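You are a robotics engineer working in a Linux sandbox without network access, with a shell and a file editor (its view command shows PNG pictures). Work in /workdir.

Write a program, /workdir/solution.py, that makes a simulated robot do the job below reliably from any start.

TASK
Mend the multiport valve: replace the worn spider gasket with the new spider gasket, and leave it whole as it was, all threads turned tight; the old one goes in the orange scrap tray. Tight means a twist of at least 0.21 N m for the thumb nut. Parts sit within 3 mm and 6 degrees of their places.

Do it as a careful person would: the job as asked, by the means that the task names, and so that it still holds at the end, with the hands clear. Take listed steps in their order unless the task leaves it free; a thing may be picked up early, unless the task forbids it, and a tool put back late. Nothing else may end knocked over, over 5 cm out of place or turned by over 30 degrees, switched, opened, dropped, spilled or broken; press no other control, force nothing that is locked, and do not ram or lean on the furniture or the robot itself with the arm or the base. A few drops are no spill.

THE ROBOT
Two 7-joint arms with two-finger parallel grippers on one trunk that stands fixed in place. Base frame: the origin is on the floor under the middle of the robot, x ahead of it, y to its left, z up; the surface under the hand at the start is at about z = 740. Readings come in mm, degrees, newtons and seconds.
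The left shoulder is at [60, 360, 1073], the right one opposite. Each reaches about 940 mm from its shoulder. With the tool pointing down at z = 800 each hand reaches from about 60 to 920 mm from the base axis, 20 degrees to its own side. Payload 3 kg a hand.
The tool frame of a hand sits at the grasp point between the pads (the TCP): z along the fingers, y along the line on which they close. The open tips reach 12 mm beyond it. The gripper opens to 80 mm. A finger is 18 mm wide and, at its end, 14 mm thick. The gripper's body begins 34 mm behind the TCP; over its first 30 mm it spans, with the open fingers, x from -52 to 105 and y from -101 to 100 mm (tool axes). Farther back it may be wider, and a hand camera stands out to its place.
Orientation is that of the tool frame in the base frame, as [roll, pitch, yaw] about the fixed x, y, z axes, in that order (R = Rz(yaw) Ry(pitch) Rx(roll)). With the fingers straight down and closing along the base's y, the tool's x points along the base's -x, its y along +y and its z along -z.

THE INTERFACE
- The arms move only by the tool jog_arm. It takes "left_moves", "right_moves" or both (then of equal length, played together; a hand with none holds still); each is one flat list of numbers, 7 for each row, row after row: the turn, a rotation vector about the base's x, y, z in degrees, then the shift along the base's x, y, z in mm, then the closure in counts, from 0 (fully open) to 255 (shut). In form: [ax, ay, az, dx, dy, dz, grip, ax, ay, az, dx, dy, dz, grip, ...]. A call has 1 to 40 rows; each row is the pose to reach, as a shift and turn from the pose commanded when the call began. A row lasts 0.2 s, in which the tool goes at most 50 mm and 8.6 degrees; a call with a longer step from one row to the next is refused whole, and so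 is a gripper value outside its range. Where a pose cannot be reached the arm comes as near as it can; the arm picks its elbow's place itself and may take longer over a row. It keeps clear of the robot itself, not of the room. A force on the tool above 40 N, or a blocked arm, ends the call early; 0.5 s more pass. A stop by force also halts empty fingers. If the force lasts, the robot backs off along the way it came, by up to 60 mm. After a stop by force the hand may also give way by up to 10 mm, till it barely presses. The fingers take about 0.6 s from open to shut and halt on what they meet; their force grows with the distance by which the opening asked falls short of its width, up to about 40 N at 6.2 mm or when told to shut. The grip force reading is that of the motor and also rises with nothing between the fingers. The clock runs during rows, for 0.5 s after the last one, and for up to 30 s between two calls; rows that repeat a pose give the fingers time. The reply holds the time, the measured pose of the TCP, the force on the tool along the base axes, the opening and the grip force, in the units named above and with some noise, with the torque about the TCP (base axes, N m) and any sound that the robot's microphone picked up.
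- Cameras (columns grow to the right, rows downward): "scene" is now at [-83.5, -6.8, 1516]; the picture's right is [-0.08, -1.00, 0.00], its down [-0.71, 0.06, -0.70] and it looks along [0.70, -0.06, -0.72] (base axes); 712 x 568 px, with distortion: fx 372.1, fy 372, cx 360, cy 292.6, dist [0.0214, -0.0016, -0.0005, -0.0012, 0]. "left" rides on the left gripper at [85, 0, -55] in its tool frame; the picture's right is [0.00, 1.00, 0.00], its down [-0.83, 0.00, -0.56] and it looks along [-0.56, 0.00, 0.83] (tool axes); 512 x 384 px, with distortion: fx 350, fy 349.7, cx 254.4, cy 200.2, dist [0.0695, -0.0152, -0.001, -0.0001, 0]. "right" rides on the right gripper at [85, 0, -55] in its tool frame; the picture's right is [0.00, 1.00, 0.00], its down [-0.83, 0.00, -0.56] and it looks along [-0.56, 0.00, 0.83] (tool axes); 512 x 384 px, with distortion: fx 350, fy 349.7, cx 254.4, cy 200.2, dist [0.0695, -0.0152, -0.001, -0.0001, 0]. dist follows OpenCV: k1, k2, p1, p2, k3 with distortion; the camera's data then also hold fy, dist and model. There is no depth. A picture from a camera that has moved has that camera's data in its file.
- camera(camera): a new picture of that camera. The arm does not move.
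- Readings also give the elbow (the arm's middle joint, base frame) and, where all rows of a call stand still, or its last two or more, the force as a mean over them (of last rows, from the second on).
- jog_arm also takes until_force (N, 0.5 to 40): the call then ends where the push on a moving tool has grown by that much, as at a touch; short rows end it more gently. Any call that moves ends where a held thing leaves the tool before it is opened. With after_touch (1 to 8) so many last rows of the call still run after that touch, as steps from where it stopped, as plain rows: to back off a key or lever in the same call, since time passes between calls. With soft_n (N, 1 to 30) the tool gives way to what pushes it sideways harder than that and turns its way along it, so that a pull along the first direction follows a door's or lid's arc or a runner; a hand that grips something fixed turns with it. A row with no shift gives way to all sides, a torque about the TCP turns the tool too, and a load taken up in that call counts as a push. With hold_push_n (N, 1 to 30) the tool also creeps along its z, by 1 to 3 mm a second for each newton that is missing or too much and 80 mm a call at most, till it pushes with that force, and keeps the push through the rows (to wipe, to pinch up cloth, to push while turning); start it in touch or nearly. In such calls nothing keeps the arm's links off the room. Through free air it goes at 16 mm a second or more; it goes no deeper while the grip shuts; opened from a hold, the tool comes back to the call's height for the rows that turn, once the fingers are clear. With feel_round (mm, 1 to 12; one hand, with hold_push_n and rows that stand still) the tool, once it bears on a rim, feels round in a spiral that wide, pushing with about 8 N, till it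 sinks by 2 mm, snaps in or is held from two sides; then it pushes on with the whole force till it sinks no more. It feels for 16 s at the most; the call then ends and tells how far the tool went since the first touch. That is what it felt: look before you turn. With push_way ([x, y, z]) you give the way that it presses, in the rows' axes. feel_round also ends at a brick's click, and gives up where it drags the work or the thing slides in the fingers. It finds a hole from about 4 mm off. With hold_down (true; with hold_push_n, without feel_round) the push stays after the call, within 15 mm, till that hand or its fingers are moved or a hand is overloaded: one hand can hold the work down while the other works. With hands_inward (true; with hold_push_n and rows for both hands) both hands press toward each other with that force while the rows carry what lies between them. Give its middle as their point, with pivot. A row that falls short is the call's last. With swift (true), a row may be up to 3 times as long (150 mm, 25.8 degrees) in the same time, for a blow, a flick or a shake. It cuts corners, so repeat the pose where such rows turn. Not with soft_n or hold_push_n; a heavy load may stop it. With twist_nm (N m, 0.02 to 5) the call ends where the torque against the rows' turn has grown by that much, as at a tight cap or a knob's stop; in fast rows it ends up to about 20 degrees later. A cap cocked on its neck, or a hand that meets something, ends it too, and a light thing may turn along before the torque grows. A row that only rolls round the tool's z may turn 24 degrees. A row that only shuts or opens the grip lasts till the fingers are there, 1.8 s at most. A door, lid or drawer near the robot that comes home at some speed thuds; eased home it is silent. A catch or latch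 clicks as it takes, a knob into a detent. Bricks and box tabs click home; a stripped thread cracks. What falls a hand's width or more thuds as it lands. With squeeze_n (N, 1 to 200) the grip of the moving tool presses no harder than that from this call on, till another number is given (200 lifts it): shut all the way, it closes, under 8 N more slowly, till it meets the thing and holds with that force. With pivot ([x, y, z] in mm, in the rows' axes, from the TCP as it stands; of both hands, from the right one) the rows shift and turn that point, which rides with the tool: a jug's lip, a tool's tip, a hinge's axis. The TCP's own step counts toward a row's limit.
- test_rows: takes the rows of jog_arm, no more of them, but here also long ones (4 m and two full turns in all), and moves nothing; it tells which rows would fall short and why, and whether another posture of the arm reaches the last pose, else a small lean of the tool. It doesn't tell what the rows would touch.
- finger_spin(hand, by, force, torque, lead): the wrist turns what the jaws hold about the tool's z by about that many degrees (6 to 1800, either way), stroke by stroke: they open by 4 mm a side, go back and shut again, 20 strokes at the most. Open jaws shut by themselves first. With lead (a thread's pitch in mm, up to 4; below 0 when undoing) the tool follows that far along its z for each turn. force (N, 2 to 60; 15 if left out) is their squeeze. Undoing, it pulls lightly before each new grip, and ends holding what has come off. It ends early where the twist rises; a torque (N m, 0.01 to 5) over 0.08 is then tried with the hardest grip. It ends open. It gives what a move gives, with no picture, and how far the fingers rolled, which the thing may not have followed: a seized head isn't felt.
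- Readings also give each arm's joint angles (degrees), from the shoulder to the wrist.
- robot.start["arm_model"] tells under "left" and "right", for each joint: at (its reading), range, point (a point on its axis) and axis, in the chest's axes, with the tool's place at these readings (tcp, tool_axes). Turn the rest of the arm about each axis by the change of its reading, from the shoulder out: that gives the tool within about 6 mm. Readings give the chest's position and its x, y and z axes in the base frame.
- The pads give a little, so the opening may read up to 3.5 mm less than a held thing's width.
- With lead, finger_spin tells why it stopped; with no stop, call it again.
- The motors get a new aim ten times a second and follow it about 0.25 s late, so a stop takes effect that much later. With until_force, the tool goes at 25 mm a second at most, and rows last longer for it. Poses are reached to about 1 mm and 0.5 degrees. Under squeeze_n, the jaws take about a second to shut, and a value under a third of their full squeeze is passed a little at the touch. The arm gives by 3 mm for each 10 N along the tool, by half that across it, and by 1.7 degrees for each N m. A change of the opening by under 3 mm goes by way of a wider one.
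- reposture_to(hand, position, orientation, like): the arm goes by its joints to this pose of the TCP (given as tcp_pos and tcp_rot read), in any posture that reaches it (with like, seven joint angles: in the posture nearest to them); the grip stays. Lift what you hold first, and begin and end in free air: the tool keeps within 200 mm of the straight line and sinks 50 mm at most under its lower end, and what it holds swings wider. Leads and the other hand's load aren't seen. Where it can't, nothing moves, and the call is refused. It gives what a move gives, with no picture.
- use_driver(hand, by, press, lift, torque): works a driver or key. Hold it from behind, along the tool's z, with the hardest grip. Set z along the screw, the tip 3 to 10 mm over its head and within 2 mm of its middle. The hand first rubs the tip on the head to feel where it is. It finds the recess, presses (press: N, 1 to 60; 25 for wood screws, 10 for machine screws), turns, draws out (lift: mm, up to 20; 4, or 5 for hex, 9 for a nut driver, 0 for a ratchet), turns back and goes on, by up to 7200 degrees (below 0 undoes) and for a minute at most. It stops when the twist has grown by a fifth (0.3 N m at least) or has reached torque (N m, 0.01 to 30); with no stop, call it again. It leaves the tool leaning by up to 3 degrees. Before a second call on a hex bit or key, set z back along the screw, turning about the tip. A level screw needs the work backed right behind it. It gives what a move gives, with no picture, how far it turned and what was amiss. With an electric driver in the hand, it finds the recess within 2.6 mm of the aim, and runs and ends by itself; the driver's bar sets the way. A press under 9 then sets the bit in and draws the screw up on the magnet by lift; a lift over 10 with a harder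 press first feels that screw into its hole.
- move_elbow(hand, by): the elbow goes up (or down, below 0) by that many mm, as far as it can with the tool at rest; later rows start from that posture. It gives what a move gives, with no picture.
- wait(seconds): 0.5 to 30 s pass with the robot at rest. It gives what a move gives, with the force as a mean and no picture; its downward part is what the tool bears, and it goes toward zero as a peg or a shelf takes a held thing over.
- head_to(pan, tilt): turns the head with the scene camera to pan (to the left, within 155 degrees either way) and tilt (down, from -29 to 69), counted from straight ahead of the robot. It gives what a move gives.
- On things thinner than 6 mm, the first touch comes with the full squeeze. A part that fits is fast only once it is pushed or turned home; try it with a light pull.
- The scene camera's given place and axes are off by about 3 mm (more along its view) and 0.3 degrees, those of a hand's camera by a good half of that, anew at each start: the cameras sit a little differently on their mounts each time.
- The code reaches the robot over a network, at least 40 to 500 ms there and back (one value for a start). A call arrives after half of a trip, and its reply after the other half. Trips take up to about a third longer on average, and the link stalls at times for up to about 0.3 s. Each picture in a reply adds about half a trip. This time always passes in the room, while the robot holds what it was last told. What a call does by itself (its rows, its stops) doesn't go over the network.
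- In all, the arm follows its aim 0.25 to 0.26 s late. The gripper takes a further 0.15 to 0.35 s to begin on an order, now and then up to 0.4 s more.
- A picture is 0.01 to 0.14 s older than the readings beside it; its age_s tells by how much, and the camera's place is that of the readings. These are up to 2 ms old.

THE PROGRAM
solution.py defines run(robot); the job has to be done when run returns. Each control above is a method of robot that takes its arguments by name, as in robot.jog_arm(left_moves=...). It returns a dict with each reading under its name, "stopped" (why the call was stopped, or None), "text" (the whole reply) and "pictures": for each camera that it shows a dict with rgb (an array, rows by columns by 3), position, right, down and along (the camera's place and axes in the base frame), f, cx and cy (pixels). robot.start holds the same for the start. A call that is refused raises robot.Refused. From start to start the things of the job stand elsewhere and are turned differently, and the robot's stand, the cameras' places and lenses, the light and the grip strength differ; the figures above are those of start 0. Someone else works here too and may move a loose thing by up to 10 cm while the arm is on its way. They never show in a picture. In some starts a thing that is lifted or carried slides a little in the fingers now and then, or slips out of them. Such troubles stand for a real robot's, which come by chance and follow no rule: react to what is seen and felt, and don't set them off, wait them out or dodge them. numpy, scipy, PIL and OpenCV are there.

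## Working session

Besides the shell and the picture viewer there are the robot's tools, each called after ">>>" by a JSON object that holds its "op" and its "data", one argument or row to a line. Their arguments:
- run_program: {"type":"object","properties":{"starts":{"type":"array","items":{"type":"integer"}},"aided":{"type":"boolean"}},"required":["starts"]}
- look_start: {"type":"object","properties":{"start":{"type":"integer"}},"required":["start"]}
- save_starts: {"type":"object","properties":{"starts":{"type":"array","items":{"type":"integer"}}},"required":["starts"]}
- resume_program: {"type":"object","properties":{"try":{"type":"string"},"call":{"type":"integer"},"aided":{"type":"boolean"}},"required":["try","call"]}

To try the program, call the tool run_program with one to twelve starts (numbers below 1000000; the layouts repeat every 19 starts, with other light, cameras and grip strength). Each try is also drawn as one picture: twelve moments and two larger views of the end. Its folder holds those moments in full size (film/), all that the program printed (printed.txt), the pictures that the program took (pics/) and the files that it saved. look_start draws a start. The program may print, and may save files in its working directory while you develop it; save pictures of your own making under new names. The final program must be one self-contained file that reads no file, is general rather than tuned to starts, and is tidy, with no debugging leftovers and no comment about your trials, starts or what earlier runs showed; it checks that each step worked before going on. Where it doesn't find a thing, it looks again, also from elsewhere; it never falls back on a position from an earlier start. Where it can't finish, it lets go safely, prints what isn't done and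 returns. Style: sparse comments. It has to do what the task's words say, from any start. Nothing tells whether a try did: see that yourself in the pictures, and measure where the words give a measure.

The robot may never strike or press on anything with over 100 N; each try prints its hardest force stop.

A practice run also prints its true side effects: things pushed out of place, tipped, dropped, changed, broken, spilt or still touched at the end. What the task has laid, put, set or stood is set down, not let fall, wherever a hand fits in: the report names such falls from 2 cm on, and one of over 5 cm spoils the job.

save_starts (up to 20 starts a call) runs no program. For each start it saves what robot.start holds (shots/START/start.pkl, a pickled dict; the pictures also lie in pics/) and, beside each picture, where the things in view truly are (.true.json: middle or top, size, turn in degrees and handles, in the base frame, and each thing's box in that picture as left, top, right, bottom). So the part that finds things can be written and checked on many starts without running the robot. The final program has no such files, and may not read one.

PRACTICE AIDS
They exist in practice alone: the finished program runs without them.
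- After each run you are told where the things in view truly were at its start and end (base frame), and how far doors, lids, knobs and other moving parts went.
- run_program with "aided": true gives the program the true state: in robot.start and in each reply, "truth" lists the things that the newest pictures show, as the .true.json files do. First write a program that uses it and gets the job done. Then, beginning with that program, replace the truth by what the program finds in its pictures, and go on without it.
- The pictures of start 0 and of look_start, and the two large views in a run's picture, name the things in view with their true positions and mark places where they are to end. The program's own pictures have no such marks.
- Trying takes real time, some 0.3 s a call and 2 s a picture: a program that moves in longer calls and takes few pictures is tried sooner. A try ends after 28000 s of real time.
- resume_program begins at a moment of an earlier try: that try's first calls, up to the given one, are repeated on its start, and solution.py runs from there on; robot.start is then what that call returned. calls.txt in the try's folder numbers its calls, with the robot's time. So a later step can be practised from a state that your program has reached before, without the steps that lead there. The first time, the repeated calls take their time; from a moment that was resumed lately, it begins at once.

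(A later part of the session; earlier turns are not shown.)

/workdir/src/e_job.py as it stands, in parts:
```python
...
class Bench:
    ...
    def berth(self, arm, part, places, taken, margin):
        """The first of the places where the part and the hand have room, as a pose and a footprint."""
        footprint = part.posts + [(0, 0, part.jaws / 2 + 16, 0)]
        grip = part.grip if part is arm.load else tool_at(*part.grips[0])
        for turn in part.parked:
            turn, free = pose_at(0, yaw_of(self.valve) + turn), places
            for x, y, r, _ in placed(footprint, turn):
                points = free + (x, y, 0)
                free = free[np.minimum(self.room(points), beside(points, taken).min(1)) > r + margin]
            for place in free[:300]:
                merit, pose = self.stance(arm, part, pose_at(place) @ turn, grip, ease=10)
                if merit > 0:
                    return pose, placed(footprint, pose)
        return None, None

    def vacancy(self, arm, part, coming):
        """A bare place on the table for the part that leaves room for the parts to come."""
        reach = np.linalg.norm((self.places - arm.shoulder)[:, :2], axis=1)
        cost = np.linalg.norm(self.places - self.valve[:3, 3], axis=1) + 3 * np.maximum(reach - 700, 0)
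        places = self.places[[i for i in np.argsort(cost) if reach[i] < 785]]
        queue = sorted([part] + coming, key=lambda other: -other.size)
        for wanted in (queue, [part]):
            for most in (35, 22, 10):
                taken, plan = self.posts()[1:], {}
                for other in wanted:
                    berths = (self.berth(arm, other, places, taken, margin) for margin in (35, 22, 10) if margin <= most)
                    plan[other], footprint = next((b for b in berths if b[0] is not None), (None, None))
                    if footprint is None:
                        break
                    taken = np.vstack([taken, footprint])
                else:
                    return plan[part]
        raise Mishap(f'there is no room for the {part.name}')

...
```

```bash
cd /workdir && cat dev/mock.py dev/proxy.py dev/tail.py dev/build.sh
```

```text
# geometry-only dry run: real scene picture, ideal arms, no contacts
import sys,pickle,glob,json,time
import numpy as np
np.set_printoptions(precision=1,suppress=True,linewidth=200)
for f in sorted(glob.glob('/workdir/src/*.py')): exec(compile(open(f).read(),f,'exec'))
real_search,real_fit=search,fit
class Fake:
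    class Refused(Exception): pass
    def __init__(s,n):
        s.start=pickle.load(open(f'/workdir/shots/{n}/start.pkl','rb')); s.r=dict(s.start); s.t=0; s.calls=0; s.pics=0; s.width=0; s.spun=0; s.minspare=99
        s.home=(sorted(glob.glob(f'/workdir/runs/016_start{n}/pics/*scene.png'))+[None,None])[1]
        s.truth={o['name']:o for o in json.load(open(glob.glob(f'/workdir/shots/{n}/pics/*scene.true.json')[0]))['things']}
    def head_to(s,**k): pass
    def camera(s,camera):
        s.pics+=1; p=dict(s.start['pictures'][camera])
        if camera=='scene' and s.home: p=json.load(open(s.home.replace('.png','.json'))); p['rgb']=cv2.imread(s.home)[:,:,::-1].copy()
        if camera!='scene':
            a=getattr(job,camera); C=a.tool@a.eye; p.update(position=C[:3,3],right=C[:3,0],down=C[:3,1],along=C[:3,2])
        return {'pictures':{camera:p}}
    def jog_arm(s,**k):
        side='left' if 'left_moves' in k else 'right'; a=getattr(job,side); rows=np.array(k[side+'_moves']).reshape(-1,7); assert len(rows)<=40
        T0=a.tool; last=T0; stopped=None; s.calls+=1; s.t+=.7+.2*len(rows)
        for r in rows:
            T=np.eye(4); T[:3,:3]=Rotation.from_rotvec(r[:3],degrees=True).as_matrix()@T0[:3,:3]; T[:3,3]=T0[:3,3]+r[3:6]
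            v=Rotation.from_matrix((inv(last)@T)[:3,:3]).as_rotvec(degrees=True); m=3 if k.get('swift') else 1
            assert np.linalg.norm(T[:3,3]-last[:3,3])<=50*m and (np.linalg.norm(v)<=8.6*m or (flat(v)<.01 and abs(v[2])<=24)),(v,k.keys())
            if a.spare(T)<-3: s.minspare=min(s.minspare,a.spare(T))
            if 'twist_nm' in k:
                if s.spun>2100: stopped='twist'; T=last; break
                s.spun+=np.linalg.norm(v)
            last=T
        if k.get('until_force')==4: T[2,3]+=8; stopped='force'
        if k.get('until_force')==3.5: T[2,3]+=10; stopped='force'
        if k.get('until_force')==5 and a.load: T[2,3]+=3; stopped='force'; s.spun=0
        s.r=dict(s.r); s.r[side+'_tcp_pos']=T[:3,3]; s.r[side+'_tcp_rot']=Rotation.from_matrix(T[:3,:3]).as_euler('xyz',degrees=True)
        w=80*(1-rows[-1,6]/255); s.r[side+'_grip_width']=w if w>1 else s.width
        j=list(s.r[side+'_joint angles']); j[6]=a.sign*(a.aim(T)[1]-a.bearing(T[:3,3])); s.r[side+'_joint angles']=j
        s.r['stopped']=stopped; s.r['text']=''
        return s.r
def search(view,model,guess,radius,turns,cell=1.5,count=1):
    if view.tool is None: return real_search(view,model,guess,radius,turns,cell,count)
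    if model is VALVE: c=robot.truth['valve cover']['centre']; return [(pose_at([round(c[0]-16,-1),c[1],740]),1)]
    return [(guess,1)]
def fit(views,model,pose,*a,**k):
    return real_fit(views,model,pose,*a,**k) if views[0].tool is None else (pose,.9)
class J(Job):
    def spot(s,view,thing,guess): return guess
    def shut(s,arm,part): robot.width=part.width; Job.shut(s,arm,part)
    def choose_grip(s,arm,part,goal=None):
        Job.choose_grip(s,arm,part,goal); p,y,l=arm.aim(part.pose@part.grip)
        if abs(l)>4 or VERB: print('   grip',part.name,arm.side,p,round(y),round(l),round(arm.spare(part.pose@part.grip)))
    def swing(s,arm):
        r=Job.swing(s,arm)
        if abs(arm.lean)>4: print('   swing',np.array(r))
        return r
    def vacancy(s,*a):
        t=time.time(); r=Job.vacancy(s,*a); parked.append(placed(a[1].posts,r)); spots.append(f'{a[1].name[:6]}{(r[:2,3]-s.valve[:2,3]).round()}'); s.tv=max(getattr(s,'tv',0),time.time()-t); return r
VERB=len(sys.argv)==2
import cv2
ims=[]
for n in map(int,sys.argv[1:]):
    robot=Fake(n); job=J(robot); spots=[]; parked=[]
    try: job.work()
    except Mishap as m: print('FAIL',m)
    print(n,job.valve[:2,3],job.main.side,'t',round(robot.t),'calls',robot.calls,'pics',robot.pics,'minspare',round(robot.minspare),'plan s',round(getattr(job,'tv',0),1),' '.join(spots),flush=True)
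    sc=.6; im=top2(robot,job,sc) if 0 else None
    if robot.home:
        v=View(robot.camera('scene')['pictures']['scene'],job.scene_mount); V=job.valve[:3,3]
        g=lambda n,h:(h-(np.arange(int(n*sc))+.5)/sc)
        Y,X=np.meshgrid(g(1700,850),g(500,270)); P=np.c_[X.ravel(),Y.ravel(),0*X.ravel()]+V
        uv=v.project(P).reshape(X.shape+(2,)).astype(np.float32); im=cv2.remap(v.rgb[:,:,::-1].astype(np.uint8),uv[...,0],uv[...,1],1)
        im[(job.room(P)<3).reshape(X.shape)]//=2
        px=lambda x,y:(int((850-y+V[1])*sc),int((270-x+V[0])*sc))
        cv2.circle(im,px(*job.main.shoulder[:2]),int(785*sc),(0,255,255),1)
        for x,y,r,_ in np.vstack([job.fixtures[1:]]+parked): cv2.circle(im,px(x,y),int(r*sc),(0,255,0),1)
        cv2.imwrite(f'/tmp/plan{n}.png',im)

# ---- practice logging (not part of the program)
_log=open('log.txt','w',buffering=1)
np.set_printoptions(precision=2,suppress=True,linewidth=220)
def log(*a): _log.write(' '.join(str(x) for x in a)+'\n')
def show(T): return 'None' if T is None else f'{T[:3,3]} yaw {yaw_of(T):.1f} tilt {tilt_of(T):.1f}'
class Proxy:
    def __init__(s,r): s._r=r; s.start=r.start; s.Refused=r.Refused; s.n=0; s.truth=r.start.get('truth',[]); s.t=0; s.w=None
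    def __getattr__(s,name):
        f=getattr(s._r,name)
        def call(**kw):
            try: rep=f(**kw)
            except s.Refused as e:
                log('REFUSED',name,e); raise
            s.n+=1
            if name=='test_rows':
                log(f'#{s.n} test_rows',rep if isinstance(rep,str) else {k:v for k,v in rep.items() if k!='pictures'}); return rep
            s.t=rep.get('time',s.t)
            sides=[d for d in ('left','right') if d+'_moves' in kw or d in (kw.get('camera'),kw.get('hand'))]
            opt={k:(len(v)//7 if k.endswith('moves') else v) for k,v in kw.items()}
            line=f"#{s.n} {s.t:.1f} {name[:3]} "+','.join(f'{k[:7]}={v}' for k,v in opt.items())
            for d in sides:
                if name!='camera': line+=f" p{rep[d+'_tcp_pos']} r{rep[d+'_tcp_rot']} F{rep[d+'_wrist_force']} Mz{rep[d+'_moment'][2]} w{rep[d+'_grip_width']} g{rep[d+'_grasp_force']} j7 {rep[d+'_joint angles'][6]}".replace(', ',' ')
            log(line)
            if 'left_grip_width' in rep: s.w={d:rep[d+'_grip_width'] for d in ('left','right')}
            ex=[l for l in rep['text'].split('\n') if l.strip() and not l.startswith(('left_','right_','time','chest','head pan','stops so far','left joints allow','right joints allow'))]
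            if ex and name!='camera': log('     >>',' | '.join(ex)[:170])
            if name=='camera' and 'truth' in rep:
                s.truth=rep['truth']
                import json
                open('truth.txt','a').write(json.dumps({'n':s.n,'truth':rep['truth'],'w':s.w})+'\n')
            return rep
        return call
    def tell(s,*names):
        for o in s.truth:
            if any(n in o['name'] for n in names) and 'centre' in o: log('   T',o['name'],o['centre'],'yaw',o['yaw'],'tilt',o['tilt'],o['foot_top_z'])
import traceback,functools,pickle
_run=run
def _tell(robot,part,pose=None):
    key={'thumb':'thumb nut','worn':'worn','new':'new spider','scrap':'orange'}.get(part.name.split()[0],part.name)
    pose=part.pose if pose is None else pose
    c=[o for o in robot.truth if key in o['name'] and 'centre' in o]
    if not c or pose is None: return ''
    off={'handle':(-36,0,12),'cover':(16,0,23.5),'rotor':(0,0,42),'thumb':(0,0,17),'scrap':(0,0,12.5)}.get(part.name.split()[0],(0,0,3.5))
    e=apply(pose,off); o=min(c,key=lambda o:np.linalg.norm(e-o['centre']))
    return f" | est-true {e-o['centre']} dyaw {wrap(yaw_of(pose)-o['yaw']-90,part.symmetry):.1f} true {o['centre']} yaw {o['yaw']+90} tilt {o['tilt']}"
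def _wrap(cls,name,after=None):
    f=getattr(cls,name)
    @functools.wraps(f)
    def g(self,*a,**k):
        names=[x.name for x in a if isinstance(x,Thing)]
        if after is None: log('==',name,*names)
        try: r=f(self,*a,**k)
        except Mishap as m:
            if not getattr(m,'logged',0): log('!! MISHAP in',name,m); m.logged=1
            raise
        if after: after(self,r,*a)
        return r
    setattr(cls,name,g)
for n in ('pick','park','scrap','seat','unscrew','screw','recover'): _wrap(Job,n)
_wrap(Job,'calibrate',lambda s,r,arm,*a: log('-- calibrate',arm.side,show(r),'mount',json.dumps(list(arm.mount))))
_wrap(Job,'locate',lambda s,r,arm,t,*a: log('-- locate',t.name,show(t.pose),_tell(s.robot,t)))
_wrap(Job,'reach_for',lambda s,r,arm,t,*a: log('-- reach_for',t.name,show(t.pose),_tell(s.robot,t)))
_wrap(Job,'vacancy',lambda s,r,arm,t,*a: log('-- vacancy',t.name,show(r)))
def _regard(s,r,arm):
    t=arm.load; nom=t.nominal; D=inv(t.grip)@nom
    log('-- regard',t.name,'slide',D[:3,3],Rotation.from_matrix(D[:3,:3]).as_rotvec(degrees=True),'q',np.round(_q[-7:],2),_tell(s.robot,t,arm.tool@inv(t.grip)))
_wrap(Job,'regard',_regard)
_wrap(Job,'choose_grip',lambda s,r,arm,t,*a: setattr(t,'nominal',t.grip))
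_wrap(Job,'sink',lambda s,r,arm,t,T: log('-- sink',t.name,r,'off',arm.tool[:3,3]-T[:3,3]))
_wrap(Job,'spot',lambda s,r,v,t,g: log('-- spot',t.name,show(r),'q',np.round(_q[-4:],2)))
import json
_fit=fit; _q=[]
def fit(*a,**k):
    r=_fit(*a,**k); _q.append(r[1]); return r
_print=print
def print(*a): _print(*a); log('PRINT',*a)
def run(robot):
    try: _run(Proxy(robot))
    except Exception:
        log(traceback.format_exc()); raise
#!/bin/bash
cd /workdir
if [ "$1" = final ]; then cat src/*.py > solution.py; else cat src/*.py dev/proxy.py dev/tail.py $1 > solution.py; fi
python3 -m py_compile solution.py && wc -l solution.py
```

```bash
cd /workdir && cat src/b_vis.py; cat dev/t.py | head -120
```

```text
# ---------------------------------------------------------------- outlines

class Wall:
    """An upright wall from z0 to z1 (None: its top is hidden); the cue is higher inside it."""

    def __init__(self, points, normals, z0, z1, cue):
        self.points, self.normals = np.asarray(points, float), np.asarray(normals, float)
        self.z0, self.z1, self.cue = z0, z1, cue

    def outline(self, eye):
        faces = ((eye[:2] - self.points) * self.normals).sum(1) > 0
        shown = faces | (self.z1 is not None)
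        P = np.c_[self.points, np.where(faces, self.z0, self.z1 or 0)][shown]
        N = np.c_[self.normals[shown], np.zeros(len(P))]
        return P, np.cross(UP, N), N


class Rod:
    """The two flanks of an upright cylinder."""

    def __init__(self, r, z0, z1, cue):
        self.r, self.z, self.cue = r, np.linspace(z0, z1, 10), cue

    def outline(self, eye):
        toward = np.degrees(np.arctan2(eye[1], eye[0]))
        aside = np.degrees(np.arccos(min(1.0, self.r / max(flat(eye), 1e-6))))
        N = np.array([polar(1, toward + s * aside) for s in (-1, 1) for _ in self.z])
        return N * self.r + np.outer(np.tile(self.z, 2), UP), np.tile(UP, (len(N), 1)), N


class Line:
    """A straight edge of a sheet."""

    def __init__(self, a, b, normal, cue):
        self.points, self.normal, self.cue = np.linspace(a, b, 40), normal, cue

    def outline(self, eye):
        along = self.points[1] - self.points[0]
        return self.points, np.tile(along / np.linalg.norm(along), (40, 1)), np.tile(self.normal, (40, 1))


def arc(r, z0, z1, cue, centre=(0, 0, 0), span=(0, 360), inward=False, gap=3.0):
    count = max(2, int(np.radians(span[1] - span[0]) * r / gap))
    a = np.radians(span[0] + (np.arange(count) + 0.5) / count * (span[1] - span[0]))
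    N = np.c_[np.cos(a), np.sin(a)]
    return Wall(N * r + centre[:2], -N if inward else N, z0, z1, cue)


def sides(corners, z0, z1, cue, turn=0.0, gap=3.0):
    """Straight walls through the corners, with the inside on their left."""
    corners = np.asarray(corners, float) @ pose_at(0, turn)[:2, :2].T
    points, normals = [], []
    for a, b in zip(corners, corners[1:]):
        length = flat(b - a)
        count = max(1, int(length / gap))
        points += [a + (b - a) * (i + 0.5) / count for i in range(count)]
        normals += [np.array([b[1] - a[1], a[0] - b[0]]) / length] * count
    return Wall(points, normals, z0, z1, cue)


def bar(x0, x1, half, z0, z1, cue, turn=0.0, gap=3.0):
    return [sides([(x0, -half), (x1, -half)], z0, z1, cue, turn, gap),
            sides([(x1, half), (x0, half)], z0, z1, cue, turn, gap)]


# ---------------------------------------------------------------- pictures

def camera_pose(picture):
    T = pose_at(picture['position'])
    u, _, vt = np.linalg.svd(np.array([picture[k] for k in ('right', 'down', 'along')], float).T)
    T[:3, :3] = u @ vt
    return T


class View:
    """A picture. mount is the correction to its camera's place, shared by that camera's pictures."""

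    def __init__(self, picture, mount, tool=None, opening=80.0):
        self.rgb = cv2.GaussianBlur(np.asarray(picture['rgb'], np.float32), (0, 0), 0.7)
        self.given = camera_pose(picture)
        self.focal = np.array([picture['f'], picture.get('fy', picture['f'])], float)
        self.centre = np.array([picture['cx'], picture['cy']], float)
        self.dist = np.asarray(picture.get('dist', np.zeros(5)), float)
        self.mount, self.tool, self.cues = mount, tool, {}
        self.clear = np.zeros(self.rgb.shape[:2], np.uint8)
        self.clear[3:-3, 3:-3] = 1
        if tool is not None:
            for s in (-1, 1):
                finger = [(x, s * (opening / 2 + y), z) for x in (-10, 10)
                          for y, z in ((-1.5, 13), (15, 13), (15, -4), (-1.5, -30), (34, -30))]
                hull = cv2.convexHull(self.project(apply(tool, finger)).round().astype(np.int32))
                cv2.fillConvexPoly(self.clear, hull, 0)

    @property
    def camera(self):
        return self.given @ nudge(self.mount)

    def project(self, P, camera=None):
        q = apply(inv(self.camera if camera is None else camera), P)
        x, y = np.clip(q[..., :2] / np.maximum(q[..., 2:], 1.0), -1.6, 1.6).T
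        k1, k2, p1, p2, k3 = self.dist
        r2 = x * x + y * y
        k = 1 + r2 * (k1 + r2 * (k2 + r2 * k3))
        return np.stack([x * k + 2 * p1 * x * y + p2 * (r2 + 2 * x * x),
                         y * k + 2 * p2 * x * y + p1 * (r2 + 2 * y * y)]).T * self.focal + self.centre

    def cue(self, name):
        if name not in self.cues:
            r, g, b = np.moveaxis(self.rgb, 2, 0)
            total = r + g + b + 30
            self.cues[name] = {
                'red': lambda: (r - g) / total * 1.5,
                'blue': lambda: (b - np.maximum(r, g)) / total * 1.5,
                'cool': lambda: (b - r) / total * 1.5,
                'warm': lambda: (r - b) / total * 1.5,
                'pale': lambda: np.sqrt(b / 255),
            }[name]()
        return self.cues[name]

    def sample(self, image, uv):
        return map_coordinates(image, [uv[..., 1], uv[..., 0]], order=1, mode='nearest')

    def sees(self, uv):
        return map_coordinates(self.clear, [uv[..., 1], uv[..., 0]], order=0, mode='constant') > 0

    def overhead(self, name, centre, half, cell):
        """The cue on the level plane through centre, and where it is seen; x runs along the rows."""
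        ticks = np.arange(-int(half / cell), int(half / cell) + 1) * cell
        x, y = np.meshgrid(ticks, ticks)
        uv = self.project(np.c_[x.ravel(), y.ravel(), np.zeros(x.size)] + centre).reshape(x.shape + (2,))
        return self.sample(self.cue(name), uv).astype(np.float32), self.sees(uv)


def edges(view, model, pose, reach):
    """Model points, their normals in the picture and the edges found within reach pixels."""
    eye = apply(inv(pose), view.camera[:3, 3])
    steps = np.arange(-reach - 1, reach + 1.01, 0.5)
    near = np.arange(-2.5, 2.51, 0.5)
    found = []
    for shape in model:
        P, T, N = shape.outline(eye)
        uv = view.project(apply(pose, P))
        along = view.project(apply(pose, P + 0.2 * T)) - uv
        n = np.c_[along[:, 1], -along[:, 0]] / (np.linalg.norm(along, axis=1)[:, None] + 1e-9)
        n *= np.where(((view.project(apply(pose, P + 0.2 * N)) - uv) * n).sum(1) < 0, -1, 1)[:, None]
        seen = view.sees(uv + 3 * n) & view.sees(uv - 3 * n)
        P, uv, n, each = P[seen], uv[seen], n[seen], np.arange(seen.sum())
        line = uv[:, None] + steps[:, None] * n[:, None]
        profile = view.sample(view.cue(shape.cue), line)
        drop = (profile[:, :-4] - profile[:, 4:]) * view.sees(line[:, 2:-2])
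        i = np.argmax(drop * (1 - 0.5 * (steps[2:-2] / reach) ** 2), 1)
        strength = ((drop[each, i] - 0.025) / 0.04).clip(0, 1)
        # The cue picks the edge; the plain colour step places it without bias.
        line = line[each, i + 2][:, None] + near[:, None] * n[:, None]
        colour = np.dstack([view.sample(view.rgb[..., k], line) for k in range(3)])
        level = (colour * (colour[:, :1] - colour[:, -1:])).sum(2)
        drop = level[:, :-2] - level[:, 2:]
        i = drop[:, 1:-1].argmax(1) + 1
        a, b, c = (drop[each, i + k] for k in (-1, 0, 1))
        rest = 0.25 * ((a - c) / np.minimum(a - 2 * b + c, -1e-6)).clip(-1, 1)
        found.append(np.c_[P, n, line[each, i + 1] + rest[:, None] * n, strength])
    return np.vstack(found)


def fit(views, model, pose, slack, frame=None, mounts=(), reaches=(10, 6, 4, 2.5, 2.5)):
    """The pose that lays the model on the edges in the views, and the share of it that agrees.

    slack is the expected error along and about the axes of frame; mounts are refined as well.
    """
    frame = pose if frame is None else frame
    spread = np.concatenate([slack] + [[1.8, 1.8, 1.8, 0.18, 0.18, 0.18]] * len(mounts))
    x = np.concatenate([np.zeros(6)] + list(mounts))

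    def moved(v):
        for i, mount in enumerate(mounts):
            mount[:] = v[6 * i + 6:6 * i + 12]
        return frame @ nudge(v[:6]) @ inv(frame) @ pose

    def misses(v):
        T = moved(v)
        return np.concatenate([((view.project(apply(T, e[:, :3])) - e[:, 5:7]) * e[:, 3:5]).sum(1)
                               for view, e in zip(views, found)])

    for reach in reaches:
        found = [edges(view, model, moved(x), reach) for view in views]
        strength = np.concatenate([e[:, 7] for e in found])
        if len(strength) < 12:
            return moved(x), 0.0
        r = misses(x)
        J = np.array([misses(x + 1e-3 * d) - r for d in np.eye(len(x))]).T / 1e-3
        step = np.zeros(len(x))
        for scale in np.geomspace(reach / 2, max(0.6, reach / 5), 8):
            w = strength / (1 + ((r + J @ step) / scale) ** 2) ** 2
            step = -np.linalg.solve(J.T @ (J * w[:, None]) + np.diag(1 / spread ** 2), J.T @ (w * r) + x / spread ** 2)
        x = x + step
    return moved(x), float(np.mean((np.abs(misses(x)) < 1.3) & (strength > 0.5)))


def search(view, model, guess, radius, turns, cell=1.5, count=1):
    """Likely upright poses within radius of guess, best first, by matching edge directions."""
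    eye = view.camera[:3, 3]
    shapes = [s.outline(apply(inv(guess), eye))[0] for s in model]
    level = guess[2, 3] + np.vstack(shapes)[:, 2].mean()
    centre = np.array([guess[0, 3], guess[1, 3], level])
    size = int((np.linalg.norm(np.vstack(shapes)[:, :2], axis=1).max() + 30) / cell)
    half = (int(radius / cell) + size + 0.5) * cell
    slopes = {}
    for name in {s.cue for s in model}:
        image, seen = view.overhead(name, centre, half, cell)
        image = cv2.GaussianBlur(image, (0, 0), 1.0)
        g = np.dstack([cv2.Sobel(image, cv2.CV_32F, 1, 0), cv2.Sobel(image, cv2.CV_32F, 0, 1)]) / 8
        g *= (cv2.erode(seen.astype(np.uint8), np.ones((3, 3))) / (np.linalg.norm(g, axis=2) + 0.03))[..., None]
        slopes[name] = g.astype(np.float32)
    best = None
    for turn in turns:
        T = guess @ pose_at(0, turn)
        stamps = {name: np.zeros((2 * size + 1, 2 * size + 1, 2), np.float32) for name in slopes}
        total = 0
        for shape in model:
            P, _, N = shape.outline(apply(inv(T), eye))
            ray = apply(T, P) - eye
            at = (eye + ray * ((level - eye[2]) / ray[:, 2:]) - centre)[:, :2] / cell
            i, j = (at.round().astype(int) + size).clip(0, 2 * size).T
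            np.add.at(stamps[shape.cue], (j, i), -(N @ T[:3, :3].T)[:, :2])
            total += len(P)
        score = sum(cv2.matchTemplate(slopes[k], stamps[k], cv2.TM_CCORR) for k in slopes) / total
        if best is None:
            best, best_turn = score, np.full(score.shape, float(turn))
        best_turn[score > best] = turn
        best = np.maximum(best, score)
    poses = []
    for _ in range(count):
        j, i = np.unravel_index(best.argmax(), best.shape)
        shift = (np.array([i, j]) - best.shape[0] // 2) * cell
        poses.append((pose_at([*shift, 0]) @ guess @ pose_at(0, best_turn[j, i]), float(best[j, i])))
        cv2.circle(best, (int(i), int(j)), int(20 / cell), -1, -1)
    return poses

import sys,json,glob,os
sys.path.insert(0,'/workdir/dev')
import numpy as np
np.set_printoptions(precision=2,suppress=True,linewidth=200)
for f in sorted(glob.glob('/workdir/src/[a-c]_*.py')): exec(open(f).read())
CAM=np.eye(4); CAM[:3,:3]=np.array([[0,1,0],[-0.8273,0,-0.5618],[-0.5618,0,0.8273]]).T; CAM[:3,3]=[85,0,-55]
def LV(f,mount=None,opening=80):
    c=json.load(open(f.replace('.png','.json'))); c['rgb']=cv2.imread(f)[:,:,::-1].copy()
    mount=np.zeros(6) if mount is None else mount
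    v=View(c,mount)
    if 'scene' not in f: v=View(c,mount,v.given@inv(CAM),opening)
    v.raw=c['rgb']; v.name=f
    return v
def show(T): return f'{T[:3,3]} yaw {yaw_of(T):.2f} tilt {tilt_of(T):.2f}'
def draw(v,items,sc=2,mask=True):
    im=cv2.resize(v.raw[:,:,::-1],None,fx=sc,fy=sc,interpolation=cv2.INTER_CUBIC)
    if mask:
        cs,_=cv2.findContours(cv2.resize(v.clear,None,fx=sc,fy=sc,interpolation=0),cv2.RETR_LIST,cv2.CHAIN_APPROX_NONE); cv2.drawContours(im,cs,-1,(255,0,255),1)
    for model,T in items:
        for s in model:
            P=s.outline(apply(inv(T),v.camera[:3,3]))[0]
            for u in v.project(apply(T,P)):
                cv2.circle(im,tuple(np.round(((u+.5)*sc-.5)*16).astype(int).tolist()),18,(0,255,0),-1,cv2.LINE_AA,4)
    return im if 'scene' in v.name else im[::-1,::-1].copy()
def grid(ims,cols,out='/workdir/dev/m.png'):
    ims=[cv2.resize(i,ims[0].shape[1::-1]) for i in ims]
    while len(ims)%cols: ims.append(np.zeros_like(ims[0]))
    cv2.imwrite(out,np.vstack([np.hstack(ims[i:i+cols]) for i in range(0,len(ims),cols)]))
def top(v,c,half,s=4,gain=1,gridstep=10):
    g=(np.arange(int(2*half*s))+.5)/s-half
    Y,X=np.meshgrid(-g,-g)
    uv=v.project(np.c_[X.ravel()+c[0],Y.ravel()+c[1],np.full(X.size,c[2])]).reshape(X.shape+(2,)).astype(np.float32)
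    im=cv2.remap(v.raw[:,:,::-1],uv[...,0],uv[...,1],cv2.INTER_CUBIC)
    im=(im.astype(np.float32)*gain).clip(0,255).astype(np.uint8)
    if gridstep:
        for a in range(-int(half//gridstep)*gridstep,int(half)+1,gridstep):
            for b in range(-int(half//gridstep)*gridstep,int(half)+1,gridstep):
                cv2.circle(im,(int((half-b)*s),int((half-a)*s)),2 if a==0 or b==0 else 1,(0,255,255),-1)
    return im
import re
def truths(run):
    return {j['n']:j for j in map(json.loads,open(f'/workdir/runs/{run}/truth.txt'))}
def RV(run,n,mounts=None):
    f=glob.glob(f'/workdir/runs/{run}/pics/{n:03d}_*.png')[0]; side=f[:-4].split('_')[-1]
    w=truths(run)[n]['w'].get(side,80) if os.path.exists(f'/workdir/runs/{run}/truth.txt') else 80
    v=LV(f,None if mounts is None else mounts.get(side),w); v.side=side; return v
import functools
@functools.lru_cache(None)
def cams(run):
    ns=[int(l.split()[0]) for l in open(f'/workdir/runs/{run}/calls.txt') if l.split()[-1]=='camera']
    fs=sorted([f for f in glob.glob(f'/workdir/runs/{run}/pics/*.png') if not os.path.basename(f).startswith('000')],key=lambda f:int(os.path.basename(f).split('_')[0]))
    assert len(ns)==len(fs),(len(ns),len(fs))
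    return dict(zip(ns,fs))
@functools.lru_cache(None)
def widths(run):
    w={'left':80,'right':80}; out={}
    for l in open(f'/workdir/runs/{run}/log.txt'):
        m=re.match(r'#(\d+) \S+ jog (left|right).* w([\d.-]+) g',l)
        if m: w[m[2]]=float(m[3])
        m=re.match(r'#(\d+) \S+ cam camera=(\w+)',l)
        if m: out[int(m[1])]=w.get(m[2],80)
    return out
def RV(run,n,mounts=None):
    f=cams(run)[n]; side=f[:-4].split('_')[-1]
    v=LV(f,None if mounts is None else mounts.get(side),widths(run)[n]); v.side=side; return v
VV={0:(680,-110),1:(680,-60),2:(730,-110),3:(680,-110),4:(780,-110),5:(780,40),6:(680,40),7:(730,40),8:(680,-10),9:(730,-110),10:(680,-110),11:(680,-60),12:(780,-60),13:(780,-110),14:(680,-160),15:(730,-110),16:(730,-110),17:(680,40),18:(680,-60)}
def vmodel(rd=69.3,zd=109.6,rn=14.4,z0=116.5,z1=129.8,rc=92.1,an=125):
    return [arc(rd,zd,zd,'pale')]+[arc(rn,z0,z1,'blue',polar(rc,a),gap=2) for a in (0,an,-an)]
@functools.lru_cache(None)
def cal15(s):
    run=f'015_start{s}'; M={'left':np.zeros(6),'right':np.zeros(6)}; V=VV[s]
    vs=[RV(run,n,M) for n in cams(run) if 4<n<34]
    vs=[v for v in vs if np.linalg.norm(v.project(np.array([[*V,850]]))[0]-[256,192])<90]
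    T,q=fit(vs,vmodel(),pose_at([*V,740]),[.3,.3,.3,.01,.01,.1],mounts=list(M.values()))
    return M,vs
@functools.lru_cache(None)
def cal0():
    m=np.zeros(6); vs=[LV(f'/workdir/runs/002_start0/pics/{n:03d}_right.png',m) for n in (14,16,19,21)]
    fit(vs,vmodel(),pose_at([680,-110,740]),[.2,.2,.2,.01,.01,.1],mounts=[m]); return m,vs
def resid(vs,model,T):
    e=np.concatenate([((v.project(apply(T,e[:,:3]))-e[:,5:7])*e[:,3:5]).sum(1) for v in vs for e in [edges(v,model,T,3)]])
    return np.mean(e**2/(e**2+.5))
def tune(model,base,data,slack,iters=3,d=.4,skip=()):
    data=[list(x) for x in data]
    def cost(k):
        out=[]
        for x in data:
            T,q=fit(x[0],model(**k),x[1],slack,reaches=(2.5,)); out.append(resid(x[0],model(**k),T))
        return np.mean(out)
    for it in range(iters):
        for k in base:
            if k in skip: continue
            c=[cost({**base,k:base[k]+e}) for e in (-d,0,d)]
            base[k]=float(base[k]+np.clip(d/2*(c[0]-c[2])/max(c[0]-2*c[1]+c[2],1e-6),-2*d,2*d))
        print({k:round(v,2) for k,v in base.items()},round(cost(base),3))
    return base
def plane(v,T,half,s=4,gain=1,gridstep=10):
    g=(np.arange(int(2*half*s))+.5)/s-half
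    Y,X=np.meshgrid(-g,-g)
    uv=v.project(apply(T,np.c_[X.ravel(),Y.ravel(),np.zeros(X.size)])).reshape(X.shape+(2,)).astype(np.float32)
    im=(cv2.remap(v.raw[:,:,::-1],uv[...,0],uv[...,1],cv2.INTER_CUBIC).astype(np.float32)*gain).clip(0,255).astype(np.uint8)
    for a in range(-int(half//gridstep)*gridstep,int(half)+1,gridstep):
        for b in range(-int(half//gridstep)*gridstep,int(half)+1,gridstep):
            cv2.circle(im,(int((half-b)*s),int((half-a)*s)),2 if a==0 or b==0 else 1,(0,255,255),-1)
    return im
```

View /workdir/start0/pics/000_scene.png

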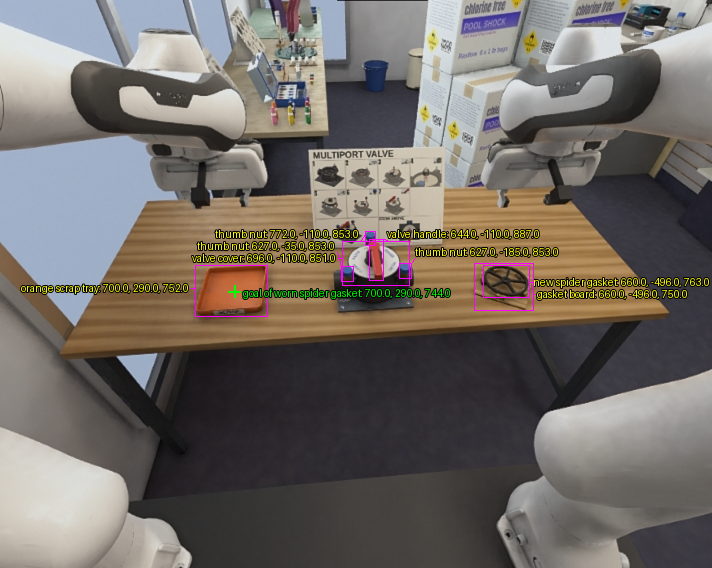

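```bash
cd /workdir && python3 - <<'E'
import re
s=open('src/e_job.py').read()
s=s.replace("footprint = part.posts + [(0, 0, part.jaws / 2 + 16, 0)]","footprint = part.posts + [(0, 0, 22, 0)]")
s=s.replace("for wanted in (queue, [part]):","for wanted in (queue, [other for other in queue if other.size >= part.size], [part]):")
open('src/e_job.py','w').write(s)
E
python3 dev/mock.py 5 12 4 13 && python3 -c "
import cv2,numpy as np
cv2.imwrite('/workdir/dev/m.png',np.vstack([cv2.imread(f'/tmp/plan{n}.png') for n in (5,12,4,13)]))"
```

```text
   grip thumb nut 1 left [872.  40. 867.] -210 -30 18
   swing [-234.5 -156.5]
   grip thumb nut 1 left [ 680. -120.  771.] -180 -30 74
   grip thumb nut 1 left [872.  40. 874.] -210 -30 19
   swing [-234.5 -156.5]
5 [780.  40.] left t 907 calls 316 pics 41 minspare -6 plan s 0.8 handle[-30. 660.] thumb [-100. -160.] thumb [-50. 720.] thumb [-120.  340.] cover[-60. 210.] rotor[-70. 570.]
   grip thumb nut 1 right [872. -60. 867.] 210 -30 25
   swing [155.3 233.3]
   grip worn gasket left [754.1 -41.2 812.5] -36 12 39
   grip thumb nut 1 right [ 680. -210.  771.] 60 -30 78
   grip thumb nut 1 right [872. -60. 874.] 180 -30 22
   swing [155.3 233.3]
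12 [780. -60.] right t 896 calls 311 pics 38 minspare 99 plan s 0.5 handle[-120.  160.] thumb [-100. -150.] thumb [-110. -200.] thumb [-120. -270.] cover[ -50. -470.] rotor[ -20. -640.]
   grip thumb nut 1 right [ 872. -110.  867.] 210 -30 40
   swing [152.1 230.1]
   grip worn gasket left [754.1 -91.2 812.5] -36 12 13
   grip thumb nut 1 right [ 720. -720.  771.] 150 -30 120
   grip thumb nut 1 right [ 872. -110.  874.] 180 -30 40
   swing [152.1 230.1]
4 [ 780. -110.] right t 901 calls 312 pics 38 minspare 99 plan s 0.4 handle[-100. -170.] thumb [ -60. -610.] thumb [-110. -320.] thumb [-110. -600.] cover[ -50. -450.] rotor[-80. 190.]
   grip thumb nut 1 right [ 872. -110.  867.] 210 -30 40
   swing [152.1 230.1]
   grip worn gasket left [754.1 -91.2 812.5] -36 12 13
   grip thumb nut 1 right [680.  50. 771.] 150 -30 85
   grip thumb nut 1 right [ 872. -110.  874.] 180 -30 40
   swing [152.1 230.1]
13 [ 780. -110.] right t 892 calls 312 pics 38 minspare 99 plan s 0.1 handle[ -90. -320.] thumb [-100.  160.] thumb [  60. -190.] thumb [-110.  220.] cover[ -10. -560.] rotor[ -60. -190.]
```

View /workdir/dev/m.png

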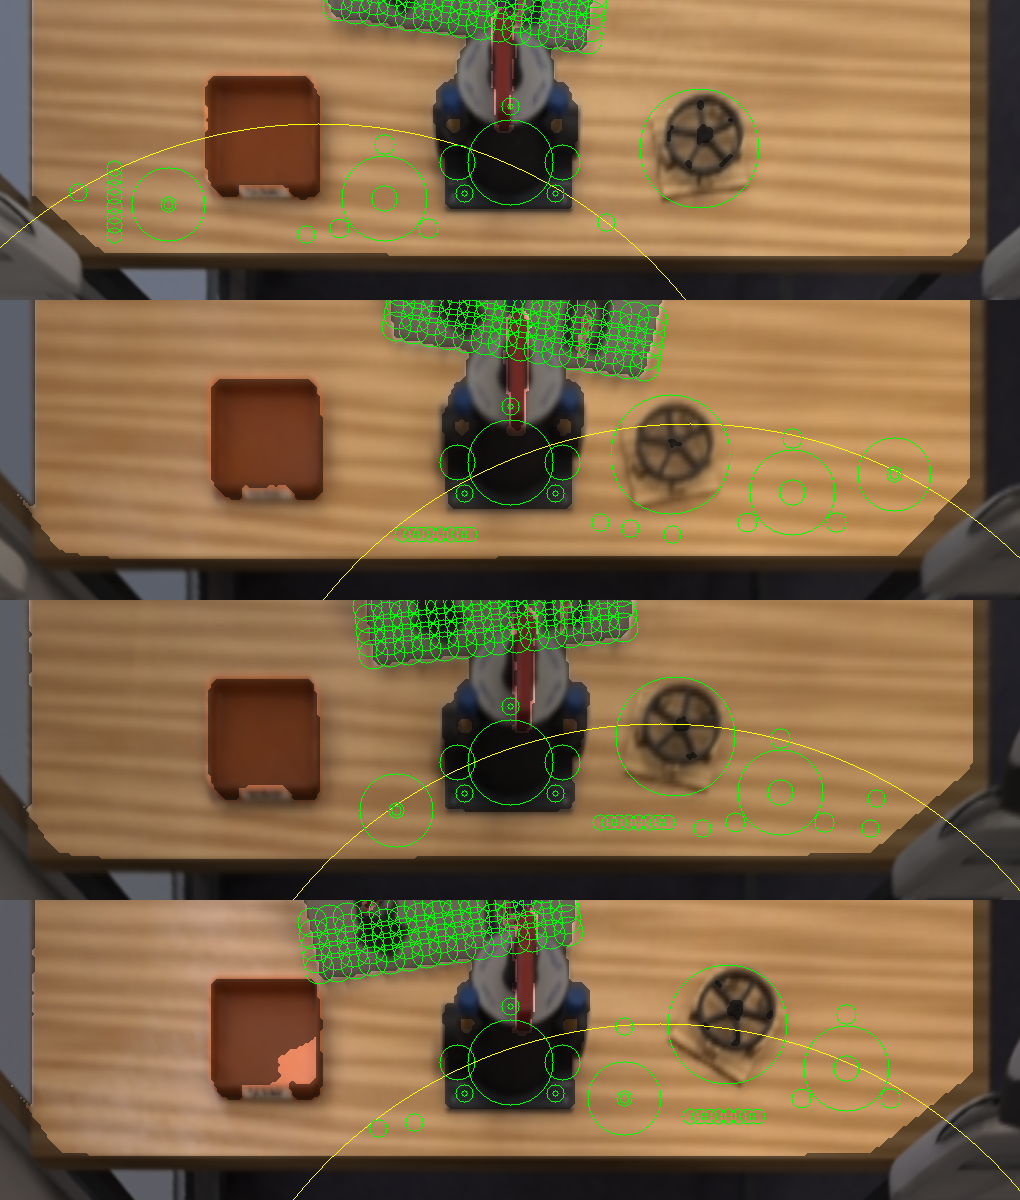

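```bash
cd /workdir && dev/build.sh
```

```text
1162 solution.py
```

>>> {"op": "run_program", "data": {
  "starts": [0,12,17,2],
  "aided": true
}}

```text
start 0: the program ran to its end; ended at 612 s after 305 calls; force stops 0; side effects: none; picture: runs/017_start0/film.png
truly, at the start (base frame, mm): new spider gasket middle [660.0, -496.0, 763.0], turned -120.0 degrees; valve cover middle [696.0, -110.0, 851.0], turned -90.0 degrees; valve handle middle [644.0, -110.0, 887.0], turned -90.0 degrees; thumb nut middle [772.0, -110.0, 853.0], turned -90.0 degrees; thumb nut middle [627.0, -35.0, 853.0], turned -90.0 degrees; thumb nut middle [627.0, -185.0, 853.0], turned -90.0 degrees; scrap top [700.0, 290.0, 744.0], turned -90.0 degrees; orange scrap tray middle [700.0, 290.0, 752.0], turned -90.0 degrees; gasket board middle [660.0, -496.0, 750.0], turned -120.0 degrees
truly, at the end (base frame, mm): new spider gasket middle [660.0, -496.0, 763.0], turned -120.0 degrees; valve rotor middle [681.0, -110.0, 849.0], turned -90.0 degrees; valve cover middle [697.0, -110.0, 851.0], turned -90.0 degrees; valve handle middle [632.0, 83.0, 752.0], turned -45.0 degrees; thumb nut middle [740.0, -299.0, 757.0], turned -106.0 degrees; thumb nut middle [759.0, -370.0, 757.0], turned -85.0 degrees; thumb nut middle [595.0, -242.0, 754.0], turned 107.0 degrees; scrap top [700.0, 290.0, 744.0], turned -90.0 degrees; gasket board middle [660.0, -496.0, 750.0], turned -120.0 degrees; leaflet middle [966.0, -153.0, 873.0], turned -92.0 degrees
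Trouble: the thumb nut 1 has slipped out.
Trouble: the thumb nut 3 has slipped out.
Trouble: the thumb nut 3 is not found.
Trouble: the thumb nut 3 is not found.
Trouble: the thumb nut 3 is not found.
Trouble: the thumb nut 3 is not found.
Trouble: the thumb nut 3 is not found.
Not done: the thumb nut 3 is not found.

start 12: the program ran to its end; ended at 524 s after 192 calls; force stops 0; side effects: none; picture: runs/017_start12/film.png
truly, at the start (base frame, mm): new spider gasket middle [783.0, -326.0, 763.0], turned -80.0 degrees; valve cover middle [796.0, -60.0, 851.0], turned -90.0 degrees; valve handle middle [744.0, -60.0, 887.0], turned -90.0 degrees; thumb nut middle [872.0, -60.0, 853.0], turned -90.0 degrees; thumb nut middle [727.0, 15.0, 853.0], turned -90.0 degrees; thumb nut middle [727.0, -135.0, 853.0], turned -90.0 degrees; scrap top [800.0, 340.0, 744.0], turned -90.0 degrees
truly, at the end (base frame, mm): new spider gasket middle [783.0, -326.0, 763.0], turned -80.0 degrees; valve rotor middle [780.0, -59.0, 849.0], turned -90.0 degrees; coil spring middle [780.0, -59.0, 831.0], turned -90.0 degrees; valve cover middle [745.0, -530.0, 763.0], turned -90.0 degrees; valve handle middle [661.0, 63.0, 752.0], turned 0.0 degrees; thumb nut middle [670.0, -187.0, 757.0], turned 68.0 degrees; thumb nut middle [661.0, -239.0, 757.0], turned -57.0 degrees; thumb nut middle [660.0, -381.0, 757.0], turned -78.0 degrees; worn spider gasket middle [781.0, -60.0, 804.0], turned -90.0 degrees; scrap top [800.0, 340.0, 744.0], turned -90.0 degrees; leaflet middle [1040.0, -90.0, 873.0], turned -99.0 degrees; gasket board middle [782.0, -326.0, 750.0], turned -80.0 degrees; orange scrap tray middle [800.0, 340.0, 752.0], turned -90.0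 degrees
Trouble: the fingers have missed the rotor.
Trouble: the fingers have missed the rotor.
Trouble: the fingers have missed the rotor.
Trouble: the fingers have missed the rotor.
Trouble: the fingers have missed the rotor.
Trouble: the fingers have missed the rotor.
Not done: the fingers have missed the rotor.

start 17: the program ran to its end; ended at 436 s after 173 calls; force stops 0; side effects: none; picture: runs/017_start17/film.png
truly, at the start (base frame, mm): new spider gasket middle [753.0, -397.0, 763.0], turned -123.0 degrees; valve cover middle [697.0, 40.0, 851.0], turned -90.0 degrees; valve handle middle [644.0, 40.0, 887.0], turned -90.0 degrees; thumb nut middle [772.0, 40.0, 853.0], turned -90.0 degrees; thumb nut middle [627.0, 115.0, 853.0], turned -90.0 degrees; thumb nut middle [627.0, -36.0, 853.0], turned -90.0 degrees; scrap top [700.0, 440.0, 744.0], turned -90.0 degrees; gasket board middle [753.0, -396.0, 750.0], turned -123.0 degrees; orange scrap tray middle [700.0, 440.0, 752.0], turned -90.0 degrees; leaflet middle [918.0, -44.0, 873.0], turned -87.0 degrees
truly, at the end (base frame, mm): new spider gasket middle [753.0, -397.0, 763.0], turned -123.0 degrees; valve rotor middle [681.0, 41.0, 849.0], turned -90.0 degrees; coil spring middle [680.0, 41.0, 831.0], turned -90.0 degrees; valve cover middle [756.0, 670.0, 763.0], turned -90.0 degrees; valve handle middle [711.0, 248.0, 752.0], turned -90.0 degrees; thumb nut middle [590.0, 199.0, 757.0], turned 31.0 degrees; thumb nut middle [589.0, -120.0, 757.0], turned 88.0 degrees; thumb nut middle [590.0, 279.0, 757.0], turned 70.0 degrees; scrap top [700.0, 440.0, 744.0], turned -90.0 degrees; leaflet middle [918.0, -44.0, 873.0], turned -87.0 degrees; orange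 scrap tray middle [700.0, 440.0, 752.0], turned -90.0 degrees
Trouble: the fingers have missed the rotor.
Trouble: the fingers have missed the rotor.
Trouble: the fingers have missed the rotor.
Trouble: the fingers have missed the rotor.
Trouble: the fingers have missed the rotor.
Trouble: the fingers have missed the rotor.
Not done: the fingers have missed the rotor.

start 2: the program ran to its end; ended at 614 s after 315 calls; force stops 0; side effects: none; picture: runs/017_start2/film.png
truly, at the start (base frame, mm): new spider gasket middle [840.0, -533.0, 763.0], turned -65.0 degrees; valve cover middle [746.0, -110.0, 851.0], turned -90.0 degrees; valve handle middle [694.0, -110.0, 887.0], turned -90.0 degrees; thumb nut middle [822.0, -110.0, 853.0], turned -90.0 degrees; thumb nut middle [677.0, -35.0, 853.0], turned -90.0 degrees; thumb nut middle [677.0, -186.0, 853.0], turned -90.0 degrees; scrap top [750.0, 290.0, 744.0], turned -90.0 degrees
truly, at the end (base frame, mm): valve cover middle [746.0, -110.0, 851.0], turned -90.0 degrees; valve handle middle [663.0, -506.0, 752.0], turned -45.0 degrees; thumb nut middle [847.0, -46.0, 753.0], turned -55.0 degrees; thumb nut middle [677.0, -35.0, 853.0], turned -90.0 degrees; scrap top [750.0, 290.0, 744.0], turned -90.0 degrees; orange scrap tray middle [750.0, 290.0, 752.0], turned -90.0 degrees
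Trouble: the thumb nut 1 has slipped out.
Trouble: the thumb nut 1 is not found.
Trouble: the thumb nut 1 is not found.
Trouble: the thumb nut 1 is not found.
Trouble: the thumb nut 1 is not found.
Trouble: the thumb nut 1 is not found.
Not done: the thumb nut 1 is not found.
```

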